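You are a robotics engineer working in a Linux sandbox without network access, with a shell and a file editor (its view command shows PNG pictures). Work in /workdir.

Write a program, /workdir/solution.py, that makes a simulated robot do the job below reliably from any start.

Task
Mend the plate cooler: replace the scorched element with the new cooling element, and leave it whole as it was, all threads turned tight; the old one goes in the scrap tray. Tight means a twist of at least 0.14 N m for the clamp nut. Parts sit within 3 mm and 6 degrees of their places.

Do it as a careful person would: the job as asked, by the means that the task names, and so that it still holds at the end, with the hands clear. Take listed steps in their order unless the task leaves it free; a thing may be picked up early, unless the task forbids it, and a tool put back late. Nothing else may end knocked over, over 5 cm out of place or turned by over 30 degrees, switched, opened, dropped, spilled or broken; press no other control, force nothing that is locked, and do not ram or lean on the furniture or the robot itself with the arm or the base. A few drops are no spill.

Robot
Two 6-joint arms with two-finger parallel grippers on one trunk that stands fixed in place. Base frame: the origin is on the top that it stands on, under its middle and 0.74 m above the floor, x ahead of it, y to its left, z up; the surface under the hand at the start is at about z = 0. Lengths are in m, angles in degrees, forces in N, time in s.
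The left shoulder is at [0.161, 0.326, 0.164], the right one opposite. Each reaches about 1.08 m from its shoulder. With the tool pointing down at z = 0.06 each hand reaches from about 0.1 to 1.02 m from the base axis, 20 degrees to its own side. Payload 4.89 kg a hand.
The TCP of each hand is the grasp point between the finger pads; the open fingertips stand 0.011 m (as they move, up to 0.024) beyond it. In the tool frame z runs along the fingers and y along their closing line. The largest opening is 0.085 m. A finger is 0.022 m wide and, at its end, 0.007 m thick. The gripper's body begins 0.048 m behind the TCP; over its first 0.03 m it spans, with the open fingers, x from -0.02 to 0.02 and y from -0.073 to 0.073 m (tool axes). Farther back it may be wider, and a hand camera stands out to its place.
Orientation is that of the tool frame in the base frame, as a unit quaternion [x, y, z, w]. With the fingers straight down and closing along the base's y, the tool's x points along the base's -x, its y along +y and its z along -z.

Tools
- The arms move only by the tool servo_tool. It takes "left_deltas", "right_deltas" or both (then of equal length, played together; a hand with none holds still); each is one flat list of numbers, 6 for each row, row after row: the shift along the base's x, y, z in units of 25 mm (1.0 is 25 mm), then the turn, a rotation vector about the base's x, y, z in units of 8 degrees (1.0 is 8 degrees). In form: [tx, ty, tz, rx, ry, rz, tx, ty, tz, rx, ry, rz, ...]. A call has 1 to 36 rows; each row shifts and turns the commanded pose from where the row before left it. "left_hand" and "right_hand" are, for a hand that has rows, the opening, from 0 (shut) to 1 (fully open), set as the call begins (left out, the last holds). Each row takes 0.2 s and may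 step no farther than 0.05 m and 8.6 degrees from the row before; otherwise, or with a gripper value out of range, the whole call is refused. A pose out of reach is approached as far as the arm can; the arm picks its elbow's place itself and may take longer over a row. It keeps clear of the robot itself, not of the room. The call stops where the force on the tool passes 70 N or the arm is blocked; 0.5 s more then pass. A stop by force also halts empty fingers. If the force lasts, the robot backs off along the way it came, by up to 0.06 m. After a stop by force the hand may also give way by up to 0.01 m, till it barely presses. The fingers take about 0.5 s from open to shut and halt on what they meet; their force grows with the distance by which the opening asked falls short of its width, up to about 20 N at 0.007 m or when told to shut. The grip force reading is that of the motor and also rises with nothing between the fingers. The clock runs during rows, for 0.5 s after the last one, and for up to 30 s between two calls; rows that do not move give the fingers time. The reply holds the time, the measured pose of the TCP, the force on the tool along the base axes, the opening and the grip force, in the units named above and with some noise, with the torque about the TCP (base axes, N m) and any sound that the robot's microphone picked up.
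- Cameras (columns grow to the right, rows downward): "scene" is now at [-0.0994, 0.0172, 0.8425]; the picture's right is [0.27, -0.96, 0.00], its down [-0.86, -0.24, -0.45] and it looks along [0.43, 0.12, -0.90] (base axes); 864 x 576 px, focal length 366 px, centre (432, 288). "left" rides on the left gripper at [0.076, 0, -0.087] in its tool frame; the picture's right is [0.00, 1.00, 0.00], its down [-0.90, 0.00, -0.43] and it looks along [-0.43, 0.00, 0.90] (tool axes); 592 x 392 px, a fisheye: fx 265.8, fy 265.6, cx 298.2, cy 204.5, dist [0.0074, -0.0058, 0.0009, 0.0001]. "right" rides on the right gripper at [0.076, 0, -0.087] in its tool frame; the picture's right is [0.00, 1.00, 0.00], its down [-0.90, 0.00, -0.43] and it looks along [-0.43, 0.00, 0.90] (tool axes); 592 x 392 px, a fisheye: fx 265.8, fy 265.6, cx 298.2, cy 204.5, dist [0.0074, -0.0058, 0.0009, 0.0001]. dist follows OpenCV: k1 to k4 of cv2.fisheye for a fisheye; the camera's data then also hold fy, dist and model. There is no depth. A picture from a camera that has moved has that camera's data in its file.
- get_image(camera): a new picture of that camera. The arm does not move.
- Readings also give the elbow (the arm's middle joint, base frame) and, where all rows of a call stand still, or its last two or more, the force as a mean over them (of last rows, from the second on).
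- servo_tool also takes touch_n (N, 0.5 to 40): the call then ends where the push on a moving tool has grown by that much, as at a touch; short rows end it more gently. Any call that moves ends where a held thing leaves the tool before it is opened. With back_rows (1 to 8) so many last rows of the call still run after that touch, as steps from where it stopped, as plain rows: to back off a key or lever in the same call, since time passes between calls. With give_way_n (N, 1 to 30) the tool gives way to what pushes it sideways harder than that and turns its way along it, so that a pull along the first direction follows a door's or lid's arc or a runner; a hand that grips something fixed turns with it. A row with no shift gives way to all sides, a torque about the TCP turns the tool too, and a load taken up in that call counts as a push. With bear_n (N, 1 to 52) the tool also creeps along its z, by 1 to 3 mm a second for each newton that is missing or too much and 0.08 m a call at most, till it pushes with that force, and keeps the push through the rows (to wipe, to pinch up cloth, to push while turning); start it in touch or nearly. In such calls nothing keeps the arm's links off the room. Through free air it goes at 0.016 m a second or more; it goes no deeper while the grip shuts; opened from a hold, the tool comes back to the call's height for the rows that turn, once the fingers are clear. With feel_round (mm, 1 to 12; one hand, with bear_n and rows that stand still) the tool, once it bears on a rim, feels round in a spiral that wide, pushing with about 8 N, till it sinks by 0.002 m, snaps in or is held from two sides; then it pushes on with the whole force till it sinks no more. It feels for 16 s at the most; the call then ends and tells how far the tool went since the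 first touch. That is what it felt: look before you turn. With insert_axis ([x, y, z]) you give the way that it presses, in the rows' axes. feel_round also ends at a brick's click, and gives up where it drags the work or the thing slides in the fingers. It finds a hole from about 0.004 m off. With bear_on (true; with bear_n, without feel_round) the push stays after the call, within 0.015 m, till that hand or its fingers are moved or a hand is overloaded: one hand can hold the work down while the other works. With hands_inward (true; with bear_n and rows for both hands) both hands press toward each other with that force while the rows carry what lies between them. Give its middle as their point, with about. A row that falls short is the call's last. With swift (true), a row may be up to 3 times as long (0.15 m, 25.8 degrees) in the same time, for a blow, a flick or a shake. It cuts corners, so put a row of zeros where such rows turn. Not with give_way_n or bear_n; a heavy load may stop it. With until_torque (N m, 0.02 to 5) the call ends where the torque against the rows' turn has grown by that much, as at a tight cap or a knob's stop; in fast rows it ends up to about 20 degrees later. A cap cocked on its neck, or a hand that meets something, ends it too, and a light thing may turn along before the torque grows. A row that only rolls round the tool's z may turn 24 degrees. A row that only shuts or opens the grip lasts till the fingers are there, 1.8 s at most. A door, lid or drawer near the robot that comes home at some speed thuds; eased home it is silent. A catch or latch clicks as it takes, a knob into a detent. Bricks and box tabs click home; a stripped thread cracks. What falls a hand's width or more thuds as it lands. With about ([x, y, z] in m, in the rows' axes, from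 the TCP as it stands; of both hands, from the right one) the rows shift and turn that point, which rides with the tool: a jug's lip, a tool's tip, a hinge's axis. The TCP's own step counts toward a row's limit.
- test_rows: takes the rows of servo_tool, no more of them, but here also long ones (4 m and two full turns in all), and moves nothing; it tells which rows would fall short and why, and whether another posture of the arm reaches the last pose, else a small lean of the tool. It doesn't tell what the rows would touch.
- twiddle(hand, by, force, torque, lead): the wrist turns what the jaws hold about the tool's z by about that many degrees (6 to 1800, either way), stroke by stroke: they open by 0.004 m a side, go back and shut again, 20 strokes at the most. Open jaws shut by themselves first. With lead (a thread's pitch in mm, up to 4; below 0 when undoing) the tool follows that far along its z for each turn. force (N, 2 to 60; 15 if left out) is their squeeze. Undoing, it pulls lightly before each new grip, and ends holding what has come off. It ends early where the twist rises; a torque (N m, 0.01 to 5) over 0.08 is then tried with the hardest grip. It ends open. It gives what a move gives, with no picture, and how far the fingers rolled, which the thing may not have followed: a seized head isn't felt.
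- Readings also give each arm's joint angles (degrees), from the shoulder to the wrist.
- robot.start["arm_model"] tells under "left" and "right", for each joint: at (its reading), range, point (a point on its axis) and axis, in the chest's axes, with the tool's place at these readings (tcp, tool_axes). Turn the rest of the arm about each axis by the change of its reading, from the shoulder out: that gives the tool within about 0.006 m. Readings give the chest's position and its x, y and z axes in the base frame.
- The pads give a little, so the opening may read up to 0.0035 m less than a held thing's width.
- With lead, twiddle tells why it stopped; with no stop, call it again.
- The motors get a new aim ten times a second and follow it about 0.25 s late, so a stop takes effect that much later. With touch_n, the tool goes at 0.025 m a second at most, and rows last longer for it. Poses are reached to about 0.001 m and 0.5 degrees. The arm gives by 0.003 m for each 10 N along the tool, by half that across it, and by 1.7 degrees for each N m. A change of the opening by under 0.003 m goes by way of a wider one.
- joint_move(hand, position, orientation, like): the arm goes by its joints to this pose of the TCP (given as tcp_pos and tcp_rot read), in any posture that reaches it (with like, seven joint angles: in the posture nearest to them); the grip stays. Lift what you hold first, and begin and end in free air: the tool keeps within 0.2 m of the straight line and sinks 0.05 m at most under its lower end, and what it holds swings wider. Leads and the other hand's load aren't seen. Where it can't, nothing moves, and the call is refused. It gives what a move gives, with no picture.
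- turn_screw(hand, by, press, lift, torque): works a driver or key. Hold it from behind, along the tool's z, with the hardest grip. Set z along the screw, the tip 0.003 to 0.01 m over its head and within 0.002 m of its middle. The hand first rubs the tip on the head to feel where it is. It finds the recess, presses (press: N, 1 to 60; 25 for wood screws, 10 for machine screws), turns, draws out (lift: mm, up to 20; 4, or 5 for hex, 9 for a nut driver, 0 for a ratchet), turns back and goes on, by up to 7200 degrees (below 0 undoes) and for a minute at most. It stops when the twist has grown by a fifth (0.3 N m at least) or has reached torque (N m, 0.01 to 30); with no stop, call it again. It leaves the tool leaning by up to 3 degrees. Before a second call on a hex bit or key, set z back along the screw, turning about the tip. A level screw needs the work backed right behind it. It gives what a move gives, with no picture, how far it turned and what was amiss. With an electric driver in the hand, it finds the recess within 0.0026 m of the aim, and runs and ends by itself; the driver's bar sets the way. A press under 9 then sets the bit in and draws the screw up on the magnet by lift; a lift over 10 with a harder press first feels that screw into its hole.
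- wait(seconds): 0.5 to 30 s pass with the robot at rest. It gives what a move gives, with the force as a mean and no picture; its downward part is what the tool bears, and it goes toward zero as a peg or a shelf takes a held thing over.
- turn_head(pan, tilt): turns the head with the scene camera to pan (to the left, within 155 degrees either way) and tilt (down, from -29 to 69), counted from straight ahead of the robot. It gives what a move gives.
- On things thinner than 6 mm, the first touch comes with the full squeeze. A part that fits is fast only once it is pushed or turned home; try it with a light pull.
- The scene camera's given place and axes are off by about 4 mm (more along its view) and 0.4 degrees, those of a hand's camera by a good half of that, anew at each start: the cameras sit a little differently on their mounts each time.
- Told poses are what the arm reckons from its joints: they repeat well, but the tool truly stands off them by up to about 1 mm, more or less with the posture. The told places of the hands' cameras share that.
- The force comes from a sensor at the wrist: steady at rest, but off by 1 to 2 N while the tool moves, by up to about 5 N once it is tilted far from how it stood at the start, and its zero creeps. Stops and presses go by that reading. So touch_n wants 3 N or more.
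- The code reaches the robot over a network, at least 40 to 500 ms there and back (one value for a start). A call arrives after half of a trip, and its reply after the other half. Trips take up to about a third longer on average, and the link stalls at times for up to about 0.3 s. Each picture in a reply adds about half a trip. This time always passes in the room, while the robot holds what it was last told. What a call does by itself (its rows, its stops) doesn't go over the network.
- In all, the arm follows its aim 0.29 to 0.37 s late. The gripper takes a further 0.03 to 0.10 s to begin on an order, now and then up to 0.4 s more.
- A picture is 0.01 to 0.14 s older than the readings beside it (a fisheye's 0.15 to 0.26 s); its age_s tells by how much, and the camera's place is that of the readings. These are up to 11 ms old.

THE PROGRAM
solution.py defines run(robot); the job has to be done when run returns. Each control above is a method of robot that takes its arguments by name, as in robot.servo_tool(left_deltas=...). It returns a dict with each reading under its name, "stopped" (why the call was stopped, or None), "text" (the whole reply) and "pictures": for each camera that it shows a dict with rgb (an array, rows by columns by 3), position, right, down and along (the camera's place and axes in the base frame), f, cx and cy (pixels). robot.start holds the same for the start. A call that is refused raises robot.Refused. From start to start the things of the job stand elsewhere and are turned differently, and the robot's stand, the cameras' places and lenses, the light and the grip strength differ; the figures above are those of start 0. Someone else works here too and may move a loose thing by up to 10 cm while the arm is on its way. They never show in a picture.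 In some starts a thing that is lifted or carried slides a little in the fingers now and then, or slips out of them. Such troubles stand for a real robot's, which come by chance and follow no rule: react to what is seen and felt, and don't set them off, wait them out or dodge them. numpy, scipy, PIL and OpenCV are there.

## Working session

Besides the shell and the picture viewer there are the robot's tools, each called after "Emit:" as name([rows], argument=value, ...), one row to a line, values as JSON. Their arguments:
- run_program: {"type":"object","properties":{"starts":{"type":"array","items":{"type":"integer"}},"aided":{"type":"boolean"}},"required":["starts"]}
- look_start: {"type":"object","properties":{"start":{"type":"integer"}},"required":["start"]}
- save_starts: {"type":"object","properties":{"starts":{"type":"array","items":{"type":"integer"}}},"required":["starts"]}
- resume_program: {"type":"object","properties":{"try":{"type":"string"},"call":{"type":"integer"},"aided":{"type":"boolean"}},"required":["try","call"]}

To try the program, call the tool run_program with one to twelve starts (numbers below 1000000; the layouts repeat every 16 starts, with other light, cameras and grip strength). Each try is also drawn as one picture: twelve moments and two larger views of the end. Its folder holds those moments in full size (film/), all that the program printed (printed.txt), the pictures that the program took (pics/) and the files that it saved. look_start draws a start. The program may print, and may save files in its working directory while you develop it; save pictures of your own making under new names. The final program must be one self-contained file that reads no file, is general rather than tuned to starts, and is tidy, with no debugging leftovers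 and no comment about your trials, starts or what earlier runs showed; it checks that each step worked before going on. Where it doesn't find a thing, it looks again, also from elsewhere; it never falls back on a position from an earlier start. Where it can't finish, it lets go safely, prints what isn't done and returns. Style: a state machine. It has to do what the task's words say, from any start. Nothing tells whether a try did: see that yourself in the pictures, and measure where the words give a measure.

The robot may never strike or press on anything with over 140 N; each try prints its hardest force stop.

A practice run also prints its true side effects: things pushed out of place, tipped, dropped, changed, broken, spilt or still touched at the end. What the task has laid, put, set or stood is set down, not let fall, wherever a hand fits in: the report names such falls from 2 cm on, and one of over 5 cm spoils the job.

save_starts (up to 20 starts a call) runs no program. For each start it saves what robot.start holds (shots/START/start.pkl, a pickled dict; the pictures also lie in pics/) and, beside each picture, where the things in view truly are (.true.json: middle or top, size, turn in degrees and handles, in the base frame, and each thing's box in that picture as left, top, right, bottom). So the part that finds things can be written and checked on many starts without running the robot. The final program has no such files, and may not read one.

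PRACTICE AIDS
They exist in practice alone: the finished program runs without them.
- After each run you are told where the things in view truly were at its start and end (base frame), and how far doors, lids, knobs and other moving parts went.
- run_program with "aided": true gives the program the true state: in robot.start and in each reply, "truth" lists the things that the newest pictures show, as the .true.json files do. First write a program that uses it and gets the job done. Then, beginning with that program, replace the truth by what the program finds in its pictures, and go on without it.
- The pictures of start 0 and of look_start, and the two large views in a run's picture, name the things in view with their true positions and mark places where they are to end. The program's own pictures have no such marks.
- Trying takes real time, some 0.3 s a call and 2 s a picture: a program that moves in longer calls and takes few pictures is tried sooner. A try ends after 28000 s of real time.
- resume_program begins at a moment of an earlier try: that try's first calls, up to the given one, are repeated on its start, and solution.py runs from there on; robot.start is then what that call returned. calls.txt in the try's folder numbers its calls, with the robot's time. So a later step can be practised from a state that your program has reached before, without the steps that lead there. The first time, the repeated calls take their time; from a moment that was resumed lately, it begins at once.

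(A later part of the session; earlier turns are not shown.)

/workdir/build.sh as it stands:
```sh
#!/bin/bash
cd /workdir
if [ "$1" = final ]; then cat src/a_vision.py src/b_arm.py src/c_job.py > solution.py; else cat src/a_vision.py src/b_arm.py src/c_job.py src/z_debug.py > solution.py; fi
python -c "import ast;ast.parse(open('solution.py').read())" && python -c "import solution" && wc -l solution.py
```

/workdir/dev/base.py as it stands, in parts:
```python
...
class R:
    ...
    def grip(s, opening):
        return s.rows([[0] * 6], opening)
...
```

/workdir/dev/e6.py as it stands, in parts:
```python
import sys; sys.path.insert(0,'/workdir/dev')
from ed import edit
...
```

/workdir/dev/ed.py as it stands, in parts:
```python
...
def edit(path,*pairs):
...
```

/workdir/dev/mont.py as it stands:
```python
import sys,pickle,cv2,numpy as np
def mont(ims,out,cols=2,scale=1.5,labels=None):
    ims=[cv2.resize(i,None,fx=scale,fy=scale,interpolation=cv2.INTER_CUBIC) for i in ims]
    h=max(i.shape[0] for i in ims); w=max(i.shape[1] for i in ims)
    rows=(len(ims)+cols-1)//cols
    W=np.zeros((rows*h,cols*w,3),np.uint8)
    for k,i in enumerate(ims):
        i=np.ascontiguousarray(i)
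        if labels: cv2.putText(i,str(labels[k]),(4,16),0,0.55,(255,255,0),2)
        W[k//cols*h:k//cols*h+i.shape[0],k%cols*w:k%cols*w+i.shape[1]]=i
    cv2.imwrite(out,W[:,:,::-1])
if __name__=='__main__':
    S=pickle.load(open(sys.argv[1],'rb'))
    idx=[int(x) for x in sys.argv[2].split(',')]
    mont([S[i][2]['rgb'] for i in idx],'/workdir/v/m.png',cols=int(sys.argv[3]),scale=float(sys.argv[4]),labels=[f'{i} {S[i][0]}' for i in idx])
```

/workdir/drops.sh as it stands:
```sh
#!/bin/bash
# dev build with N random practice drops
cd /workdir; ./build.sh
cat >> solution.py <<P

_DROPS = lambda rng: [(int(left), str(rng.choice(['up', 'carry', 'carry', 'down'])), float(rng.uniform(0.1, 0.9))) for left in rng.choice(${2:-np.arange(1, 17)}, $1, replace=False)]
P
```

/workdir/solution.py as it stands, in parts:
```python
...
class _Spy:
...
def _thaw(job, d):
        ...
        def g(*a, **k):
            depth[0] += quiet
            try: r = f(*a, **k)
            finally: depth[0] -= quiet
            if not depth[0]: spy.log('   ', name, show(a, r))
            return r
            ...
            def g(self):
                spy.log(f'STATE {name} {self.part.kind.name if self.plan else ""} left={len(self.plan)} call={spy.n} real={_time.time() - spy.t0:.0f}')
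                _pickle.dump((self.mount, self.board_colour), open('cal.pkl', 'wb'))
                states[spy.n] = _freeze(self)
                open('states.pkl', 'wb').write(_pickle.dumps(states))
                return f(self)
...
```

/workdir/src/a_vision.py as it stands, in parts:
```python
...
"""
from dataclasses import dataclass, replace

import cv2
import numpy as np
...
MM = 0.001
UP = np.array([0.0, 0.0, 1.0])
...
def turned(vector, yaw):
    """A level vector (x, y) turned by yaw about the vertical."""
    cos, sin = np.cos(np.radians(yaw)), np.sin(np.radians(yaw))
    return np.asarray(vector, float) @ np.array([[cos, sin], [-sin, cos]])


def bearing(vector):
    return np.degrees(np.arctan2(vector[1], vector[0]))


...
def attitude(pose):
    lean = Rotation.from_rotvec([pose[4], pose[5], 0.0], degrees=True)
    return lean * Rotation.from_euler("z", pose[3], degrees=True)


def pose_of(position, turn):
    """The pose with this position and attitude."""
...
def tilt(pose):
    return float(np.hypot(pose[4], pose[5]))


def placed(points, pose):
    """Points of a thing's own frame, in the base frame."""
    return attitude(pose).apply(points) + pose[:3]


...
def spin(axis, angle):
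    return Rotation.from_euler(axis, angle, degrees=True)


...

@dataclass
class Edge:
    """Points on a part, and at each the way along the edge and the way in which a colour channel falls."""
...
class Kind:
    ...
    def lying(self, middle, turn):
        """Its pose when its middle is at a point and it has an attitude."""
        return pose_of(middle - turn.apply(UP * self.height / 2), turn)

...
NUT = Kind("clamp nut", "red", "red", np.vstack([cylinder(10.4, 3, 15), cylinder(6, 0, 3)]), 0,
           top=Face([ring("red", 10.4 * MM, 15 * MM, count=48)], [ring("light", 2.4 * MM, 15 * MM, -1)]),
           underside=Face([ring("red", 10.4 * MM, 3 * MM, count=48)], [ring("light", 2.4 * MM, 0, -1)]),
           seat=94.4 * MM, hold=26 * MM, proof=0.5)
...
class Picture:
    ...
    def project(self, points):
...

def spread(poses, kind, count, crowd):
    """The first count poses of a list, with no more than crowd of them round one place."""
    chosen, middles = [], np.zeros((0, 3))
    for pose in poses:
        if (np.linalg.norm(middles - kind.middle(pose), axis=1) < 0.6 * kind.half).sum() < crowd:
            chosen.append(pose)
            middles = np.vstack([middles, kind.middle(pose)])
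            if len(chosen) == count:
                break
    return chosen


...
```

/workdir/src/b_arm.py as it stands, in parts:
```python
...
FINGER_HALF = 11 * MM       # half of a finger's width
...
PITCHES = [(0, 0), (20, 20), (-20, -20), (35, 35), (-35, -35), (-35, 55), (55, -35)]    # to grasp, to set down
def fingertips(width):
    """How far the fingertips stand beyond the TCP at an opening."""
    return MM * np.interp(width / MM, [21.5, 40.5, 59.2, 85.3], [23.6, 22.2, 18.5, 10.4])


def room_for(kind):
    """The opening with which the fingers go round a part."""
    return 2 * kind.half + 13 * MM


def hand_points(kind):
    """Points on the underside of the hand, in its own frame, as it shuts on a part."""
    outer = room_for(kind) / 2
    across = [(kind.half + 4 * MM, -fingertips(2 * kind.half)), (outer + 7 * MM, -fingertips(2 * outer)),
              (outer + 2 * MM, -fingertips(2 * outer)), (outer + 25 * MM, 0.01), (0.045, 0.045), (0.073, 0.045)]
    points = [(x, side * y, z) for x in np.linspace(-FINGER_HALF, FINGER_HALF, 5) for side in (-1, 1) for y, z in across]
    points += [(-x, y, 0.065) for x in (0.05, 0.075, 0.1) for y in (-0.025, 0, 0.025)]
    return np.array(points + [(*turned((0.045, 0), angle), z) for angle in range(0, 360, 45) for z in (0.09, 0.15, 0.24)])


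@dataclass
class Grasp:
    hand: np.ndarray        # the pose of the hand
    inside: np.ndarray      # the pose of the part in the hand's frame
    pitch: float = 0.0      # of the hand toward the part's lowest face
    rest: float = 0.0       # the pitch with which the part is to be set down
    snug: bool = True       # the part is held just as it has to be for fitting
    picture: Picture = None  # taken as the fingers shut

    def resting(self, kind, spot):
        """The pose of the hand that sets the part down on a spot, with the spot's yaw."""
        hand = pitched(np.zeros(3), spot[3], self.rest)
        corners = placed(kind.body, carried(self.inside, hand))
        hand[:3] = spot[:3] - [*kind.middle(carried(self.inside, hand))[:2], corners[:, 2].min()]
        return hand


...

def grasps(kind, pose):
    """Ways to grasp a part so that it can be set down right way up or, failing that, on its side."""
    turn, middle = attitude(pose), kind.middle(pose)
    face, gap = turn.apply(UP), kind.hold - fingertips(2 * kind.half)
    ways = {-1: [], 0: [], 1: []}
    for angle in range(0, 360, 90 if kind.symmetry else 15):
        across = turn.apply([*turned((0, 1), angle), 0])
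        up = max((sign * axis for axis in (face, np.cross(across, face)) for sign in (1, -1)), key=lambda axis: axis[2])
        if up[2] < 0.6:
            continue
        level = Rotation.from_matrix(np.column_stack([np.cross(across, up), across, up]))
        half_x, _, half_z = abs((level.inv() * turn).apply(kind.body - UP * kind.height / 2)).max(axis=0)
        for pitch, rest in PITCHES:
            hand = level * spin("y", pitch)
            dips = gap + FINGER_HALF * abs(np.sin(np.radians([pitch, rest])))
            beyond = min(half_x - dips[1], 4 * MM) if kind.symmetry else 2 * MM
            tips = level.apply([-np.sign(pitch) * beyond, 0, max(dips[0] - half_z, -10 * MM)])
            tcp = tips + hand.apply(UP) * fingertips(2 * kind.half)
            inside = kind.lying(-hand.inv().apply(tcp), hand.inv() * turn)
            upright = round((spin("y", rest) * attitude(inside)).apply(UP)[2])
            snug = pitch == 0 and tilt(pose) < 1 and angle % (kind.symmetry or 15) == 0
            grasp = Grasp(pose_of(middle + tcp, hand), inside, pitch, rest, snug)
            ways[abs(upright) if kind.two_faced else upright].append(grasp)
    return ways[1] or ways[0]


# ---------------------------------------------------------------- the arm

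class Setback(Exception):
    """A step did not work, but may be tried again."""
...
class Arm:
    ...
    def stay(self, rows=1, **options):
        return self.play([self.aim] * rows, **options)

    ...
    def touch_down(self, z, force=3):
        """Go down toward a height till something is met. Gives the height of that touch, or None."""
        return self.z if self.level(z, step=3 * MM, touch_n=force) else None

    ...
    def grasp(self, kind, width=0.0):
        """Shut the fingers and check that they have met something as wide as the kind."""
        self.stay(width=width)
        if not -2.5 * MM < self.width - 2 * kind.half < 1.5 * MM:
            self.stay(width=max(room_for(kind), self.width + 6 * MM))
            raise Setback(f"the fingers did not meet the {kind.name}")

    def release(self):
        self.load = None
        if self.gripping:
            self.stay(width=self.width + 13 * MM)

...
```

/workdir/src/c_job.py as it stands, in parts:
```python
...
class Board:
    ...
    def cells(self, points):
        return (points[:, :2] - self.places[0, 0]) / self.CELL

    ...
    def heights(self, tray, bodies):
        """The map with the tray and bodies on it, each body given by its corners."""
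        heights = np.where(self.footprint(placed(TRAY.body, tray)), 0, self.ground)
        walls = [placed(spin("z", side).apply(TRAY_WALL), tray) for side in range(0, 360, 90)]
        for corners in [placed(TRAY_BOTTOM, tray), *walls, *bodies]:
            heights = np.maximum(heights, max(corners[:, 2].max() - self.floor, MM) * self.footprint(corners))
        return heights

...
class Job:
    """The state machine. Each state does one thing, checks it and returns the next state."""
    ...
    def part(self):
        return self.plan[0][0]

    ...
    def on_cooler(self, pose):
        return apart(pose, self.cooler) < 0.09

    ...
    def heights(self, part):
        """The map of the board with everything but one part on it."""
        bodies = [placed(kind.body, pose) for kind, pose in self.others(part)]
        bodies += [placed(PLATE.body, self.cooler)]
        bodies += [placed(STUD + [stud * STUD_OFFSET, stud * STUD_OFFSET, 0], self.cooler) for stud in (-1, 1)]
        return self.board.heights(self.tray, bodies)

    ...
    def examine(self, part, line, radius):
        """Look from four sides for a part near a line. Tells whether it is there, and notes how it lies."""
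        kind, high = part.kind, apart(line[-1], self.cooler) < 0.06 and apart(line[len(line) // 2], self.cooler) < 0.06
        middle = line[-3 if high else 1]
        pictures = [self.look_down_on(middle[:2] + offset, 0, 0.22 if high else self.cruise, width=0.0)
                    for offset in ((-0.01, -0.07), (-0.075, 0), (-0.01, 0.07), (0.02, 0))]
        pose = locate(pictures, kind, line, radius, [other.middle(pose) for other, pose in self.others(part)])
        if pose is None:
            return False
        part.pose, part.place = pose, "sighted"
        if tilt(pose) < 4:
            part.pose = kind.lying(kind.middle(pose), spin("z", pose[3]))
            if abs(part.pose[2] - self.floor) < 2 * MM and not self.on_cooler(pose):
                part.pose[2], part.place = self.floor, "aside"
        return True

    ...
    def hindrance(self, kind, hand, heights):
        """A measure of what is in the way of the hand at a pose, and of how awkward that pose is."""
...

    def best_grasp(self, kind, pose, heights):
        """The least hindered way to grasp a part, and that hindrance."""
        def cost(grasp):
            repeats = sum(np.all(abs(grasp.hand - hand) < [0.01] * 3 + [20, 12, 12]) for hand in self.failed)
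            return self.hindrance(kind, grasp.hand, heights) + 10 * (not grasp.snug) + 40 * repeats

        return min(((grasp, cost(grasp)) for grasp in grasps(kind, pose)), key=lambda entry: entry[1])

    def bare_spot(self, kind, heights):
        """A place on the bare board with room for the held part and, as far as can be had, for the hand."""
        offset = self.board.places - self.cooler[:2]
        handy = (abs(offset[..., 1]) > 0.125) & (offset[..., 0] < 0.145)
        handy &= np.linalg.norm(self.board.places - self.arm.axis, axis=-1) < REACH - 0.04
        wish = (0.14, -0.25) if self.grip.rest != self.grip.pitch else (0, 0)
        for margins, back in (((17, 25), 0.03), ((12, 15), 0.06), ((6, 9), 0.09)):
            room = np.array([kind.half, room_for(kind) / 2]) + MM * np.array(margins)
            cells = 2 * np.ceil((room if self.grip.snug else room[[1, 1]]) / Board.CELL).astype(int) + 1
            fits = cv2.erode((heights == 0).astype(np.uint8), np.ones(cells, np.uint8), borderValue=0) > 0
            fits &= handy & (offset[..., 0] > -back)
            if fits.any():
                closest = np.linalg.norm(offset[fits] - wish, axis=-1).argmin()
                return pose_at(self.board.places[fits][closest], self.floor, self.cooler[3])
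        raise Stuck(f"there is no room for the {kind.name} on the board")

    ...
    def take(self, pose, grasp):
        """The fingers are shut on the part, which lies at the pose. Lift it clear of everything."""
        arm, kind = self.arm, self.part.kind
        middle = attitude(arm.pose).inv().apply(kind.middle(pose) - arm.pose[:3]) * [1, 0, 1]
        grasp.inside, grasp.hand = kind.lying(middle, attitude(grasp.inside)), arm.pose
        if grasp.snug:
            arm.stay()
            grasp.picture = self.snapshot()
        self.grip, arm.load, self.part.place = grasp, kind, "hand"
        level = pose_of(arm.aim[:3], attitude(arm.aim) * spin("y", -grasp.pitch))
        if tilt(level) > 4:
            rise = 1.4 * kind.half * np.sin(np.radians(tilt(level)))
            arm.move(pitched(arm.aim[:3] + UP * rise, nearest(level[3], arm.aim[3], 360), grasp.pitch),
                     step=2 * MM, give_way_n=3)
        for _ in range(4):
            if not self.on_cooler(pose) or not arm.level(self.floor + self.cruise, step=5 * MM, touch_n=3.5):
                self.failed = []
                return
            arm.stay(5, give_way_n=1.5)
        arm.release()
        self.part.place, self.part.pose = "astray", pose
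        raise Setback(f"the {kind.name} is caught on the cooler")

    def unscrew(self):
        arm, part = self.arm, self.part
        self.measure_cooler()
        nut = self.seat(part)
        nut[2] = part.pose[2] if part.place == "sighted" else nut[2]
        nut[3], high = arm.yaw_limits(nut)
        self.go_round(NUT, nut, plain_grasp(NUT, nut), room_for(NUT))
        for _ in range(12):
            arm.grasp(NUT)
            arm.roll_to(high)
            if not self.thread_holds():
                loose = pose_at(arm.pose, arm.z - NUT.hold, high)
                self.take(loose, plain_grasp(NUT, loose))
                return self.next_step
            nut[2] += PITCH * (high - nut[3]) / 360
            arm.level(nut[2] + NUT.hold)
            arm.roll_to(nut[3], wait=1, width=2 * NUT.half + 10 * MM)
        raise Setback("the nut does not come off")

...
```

```bash
cd /workdir && python - <<'P'
import sys; sys.path.insert(0,'/workdir/dev')
from ed import edit
edit('a_vision.py',
('''def spread(poses, kind, count, crowd):''','''def shows_boss(pictures, middle):
    """Whether a standing nut is upside down: the side of its boss then darkens its top toward the camera."""
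    shades = []
    for picture in pictures:
        top = middle + UP * NUT.height / 2
        way = bearing(picture.position - top)
        arcs = np.array([[[*turned((radius * MM, 0), way + angle), 0] for angle in range(-50, 51, 10)]
                         for radius in (5.5, 6.5, 7.5)])
        near, far = (map_coordinates(picture.rgb.sum(axis=2), picture.project(top + side * arcs).T[::-1], order=1)
                     for side in (1, -1))
        shades.append(near.mean(axis=0).min() / far.mean())
    return np.mean(shades) < 0.93


def spread(poses, kind, count, crowd):'''))
edit('b_arm.py',
(('def hand_points(kind):','@dataclass\nclass Grasp'),'''@cache
def hand_points(kind):
    """Points on the outside of the hand, in its own frame, as it shuts on a part."""
    outer, tips = room_for(kind) / 2, fingertips(room_for(kind))
    finger = [(kind.half + 3 * MM, -fingertips(2 * kind.half)), (outer + 7 * MM, -tips), (outer + 25 * MM, 0.01)]
    body = [(outer + 25 * MM, 0.045), (0.073, 0.045), (0.073, 0.08)]
    points = []
    for half, outline in ((FINGER_HALF, finger), (0.02, body)):
        outline = np.vstack([np.linspace(*ends, 5) for ends in zip(outline, outline[1:])])
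        points += [(x, side * y, z) for x in np.linspace(-half, half, 5) for side in (-1, 1) for y, z in outline]
    camera = [(-x, y, 0.065) for x in np.linspace(0.05, 0.1, 6) for y in np.linspace(-0.025, 0.025, 6)]
    wrist = [(*turned((0.045, 0), angle), z) for angle in range(0, 360, 30) for z in (0.09, 0.12, 0.16, 0.24)]
    return np.array(points + camera + wrist)


'''),
('''    snug: bool = True       # the part is held just as it has to be for fitting
''','''    upright: int = 1        # how the part then lies: 1 right way up, 0 on its side, -1 upside down
    snug: bool = True       # the part is held just as it has to be for fitting
'''),
(('def grasps(kind, pose):','# ---------------------------------------------------------------- the arm'),'''def grasps(kind, pose):
    """Ways to grasp a part, however it lies."""
    turn, middle = attitude(pose), kind.middle(pose)
    face, gap = turn.apply(UP), kind.hold - fingertips(2 * kind.half)
    ways = [(pitch, rest, 0) for pitch, rest in PITCHES] + [(0, 0, shift) for shift in (-0.65, 0.65) if kind.symmetry]
    for angle in range(0, 360, 90 if kind.symmetry else 15):
        across = turn.apply([*turned((0, 1), angle), 0])
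        up = max((sign * axis for axis in (face, np.cross(across, face)) for sign in (1, -1)), key=lambda way: way[2])
        if up[2] < 0.6:
            continue
        level = Rotation.from_matrix(np.column_stack([np.cross(across, up), across, up]))
        half_x, _, half_z = abs((level.inv() * turn).apply(kind.body - UP * kind.height / 2)).max(axis=0)
        for pitch, rest, shift in ways:
            hand = level * spin("y", pitch)
            dips = gap + FINGER_HALF * abs(np.sin(np.radians([pitch, rest])))
            beyond = min(half_x - dips[1], 4 * MM) if kind.symmetry else 2 * MM
            tips = level.apply([shift * half_x - np.sign(pitch) * beyond, 0, max(dips[0] - half_z, -10 * MM)])
            tcp = tips + hand.apply(UP) * fingertips(2 * kind.half)
            inside = kind.lying(-hand.inv().apply(tcp), hand.inv() * turn)
            upright = round((spin("y", rest) * attitude(inside)).apply(UP)[2])
            snug = pitch == shift == 0 and tilt(pose) < 1 and angle % (kind.symmetry or 15) == 0
            yield Grasp(pose_of(middle + tcp, hand), inside, pitch, rest,
                        abs(upright) if kind.two_faced else upright, snug)


'''))
edit('a_vision.py',('''from dataclasses import dataclass, replace
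''','''from dataclasses import dataclass, replace
from functools import cache
'''))
edit('c_job.py',
('''        part.pose, part.place = pose, "sighted"
        if tilt(pose) < 4:
''','''        if not kind.symmetry and not 20 < tilt(pose) < 160:
            middle = kind.middle(pose)
            pose = kind.lying(middle, spin("x", 180 * (kind is NUT and shows_boss(pictures, middle))))
        part.pose, part.place = pose, "sighted"
        if tilt(pose) < 4:
'''),
('''            return self.hindrance(kind, grasp.hand, heights) + 10 * (not grasp.snug) + 40 * repeats
''','''            detours = (not grasp.snug) + 3 * (1 - grasp.upright) + 6 * repeats
            return self.hindrance(kind, grasp.hand, heights) + 10 * detours
'''),
('''        wish = (0.14, -0.25) if self.grip.rest != self.grip.pitch else (0, 0)
''','''        wish = (0.14, -0.25) if self.grip.rest != self.grip.pitch or self.grip.upright < 1 else (0, 0)
'''),
(('        for _ in range(4):\n            if not self.on_cooler(pose)','    def unscrew(self):'),'''        if self.on_cooler(pose) and not self.draw_off():
            arm.touch_down(grasp.hand[2])
            arm.release()
            self.part.place, self.part.pose = "astray", pose
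            raise Setback(f"the {kind.name} is caught on the cooler")
        self.failed = []

    def draw_off(self):
        """Lift the held part off the studs without lifting the cooler. Tells whether it has come free."""
        arm, levels = self.arm, [self.arm.z]
        while arm.level(self.floor + self.cruise, step=5 * MM, touch_n=3.5):
            arm.stay(5, give_way_n=1.5)
            levels.append(arm.z)
            if len(levels) > 3 and levels[-1] < levels[-4] + 2 * MM:
                return False
        return True

'''),
)
P
./build.sh && python --version && cat > dev/t3.py <<'P'
import sys,pickle,time; sys.path.insert(0,'/workdir')
from solution import *
import solution as S
class R:
    start=pickle.load(open('/workdir/shots/0/start.pkl','rb')); Refused=Exception
def job(run,call):
    j=Job(R); S._thaw(j,pickle.load(open(f'/workdir/runs/{run}/states.pkl','rb'))[call]); return j
if __name__=='__main__':
  for run,call in (('017_start100',302),('017_start109',241),('017_start108',606),('017_start108',394),('016_start42',291),('017_start108',657)):
    j=job(run,call); p=j.part; t=time.time(); H=j.heights(p); g,c=j.best_grasp(p.kind,p.pose,H)
    print(run,call,p.kind.name,p.pose*S._K,'->',g.hand*S._K,g.pitch,g.rest,g.upright,g.snug,round(c,1),round(time.time()-t,2))
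P
python dev/t3.py
```

```text
1635 solution.py
Python 3.13.15
017_start100 302 fan [210.1 281.5  40.3 131.8 -60.1  66.7] -> [217.5 288.2  48.9  42.   -0.1  -0.3] 0 0 0 False 40.2 0.01
017_start109 241 guard [323.4 143.7  85.5  91.5   0.    0. ] -> [304.3 143.3 106.    1.5   0.   -0. ] 0 0 1 False 10.0 0.01
017_start108 606 clamp nut [378.5  73.7  25.5  14.5 171.7  54.2] -> [367.7  69.6  38.5  20.6  12.3 -32.8] -35 55 0 False 43.6 0.05
017_start108 394 heat sink [461.9 -27.3  11.4   1.1   0.    0. ] -> [481.  -26.9  31.9   1.1   0.    0. ] 0 0 1 False 10.0 0.01
016_start42 291 new element [263.8 359.5  20.2  -0.    0.    0. ] -> [263.8 359.5  43.2  -0.    0.    0. ] 0 0 1 True 0.0 0.01
017_start108 657 clamp nut [ 441.2  -86.9   21.1 -179.2  -90.    -1.3] -> [440.9 -67.9  38.7 -89.2 -35.   -0.5] -35 55 1 False 13.9 0.03
```

```bash
cd /workdir && cat > dev/t4.py <<'P'
from t3 import *
from mont import mont
ims=[]
for run,call in (('017_start108',394),('017_start101',516),('016_start33',392),('017_start100',302),('017_start103',401-0),('017_start111',70)):
    st=pickle.load(open(f'/workdir/runs/{run}/states.pkl','rb')); call=min((c for c in st if 'B' in st[c]),key=lambda c:abs(c-call))
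    j=job(run,call); p=j.part; H=j.heights(p)
    im=cv2.applyColorMap(np.uint8(np.clip(np.sqrt(H/0.15),0,1)*255),cv2.COLORMAP_TURBO)[:,:,::-1].copy()
    if p.pose is not None:
        g,c=j.best_grasp(p.kind,p.pose,H)
        for q in j.board.cells(placed(p.kind.body,p.pose)): im[int(q[0]),int(q[1])]=255
    ims.append(cv2.resize(im[90:245][::-1,::-1],None,fx=2,fy=2,interpolation=cv2.INTER_NEAREST))
mont(ims,'/workdir/v/m.png',2,1,list(range(6)))
P
cd dev && python t4.py
```

```text
(no output)
```

View /workdir/v/m.png

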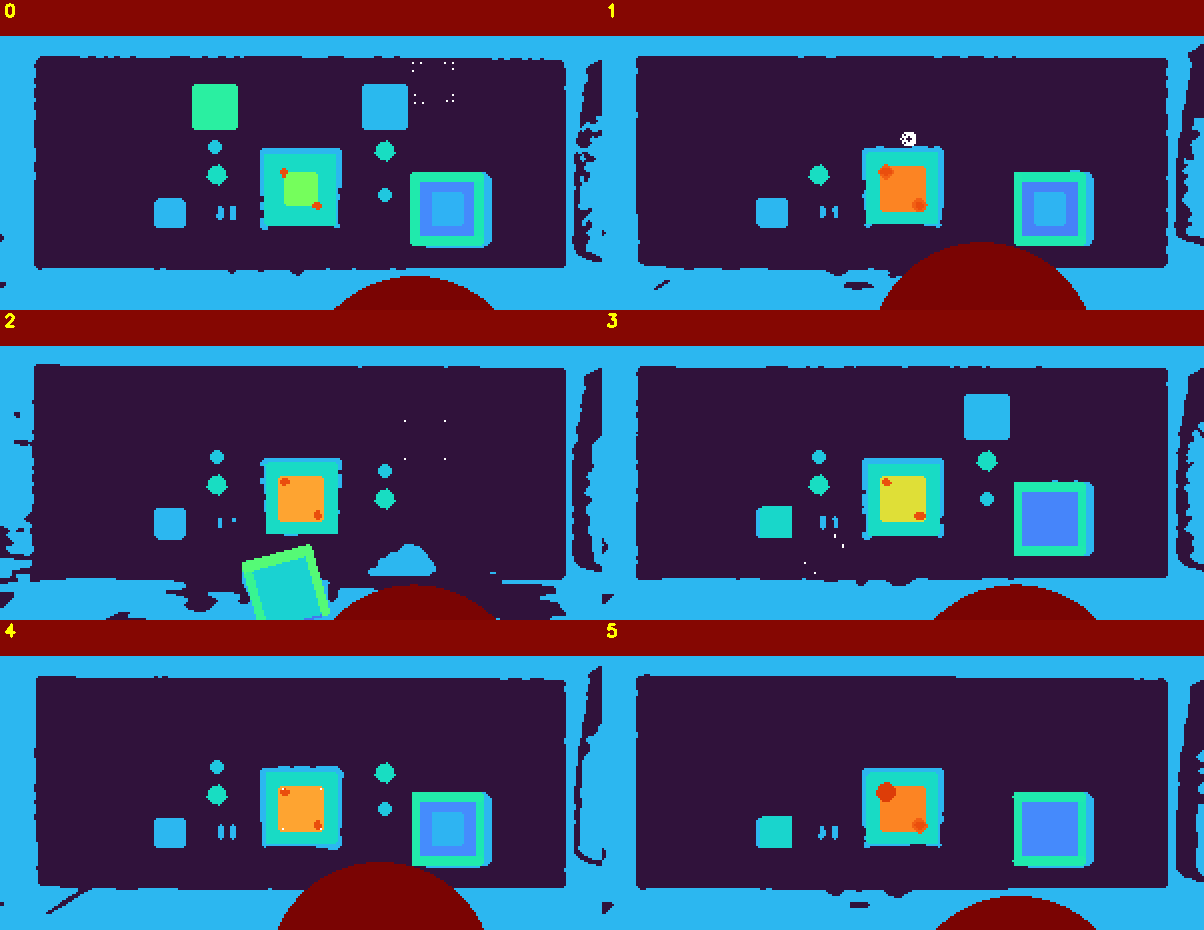

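```bash
cd /workdir && ./drops.sh 3
```

```text
1635 solution.py
```

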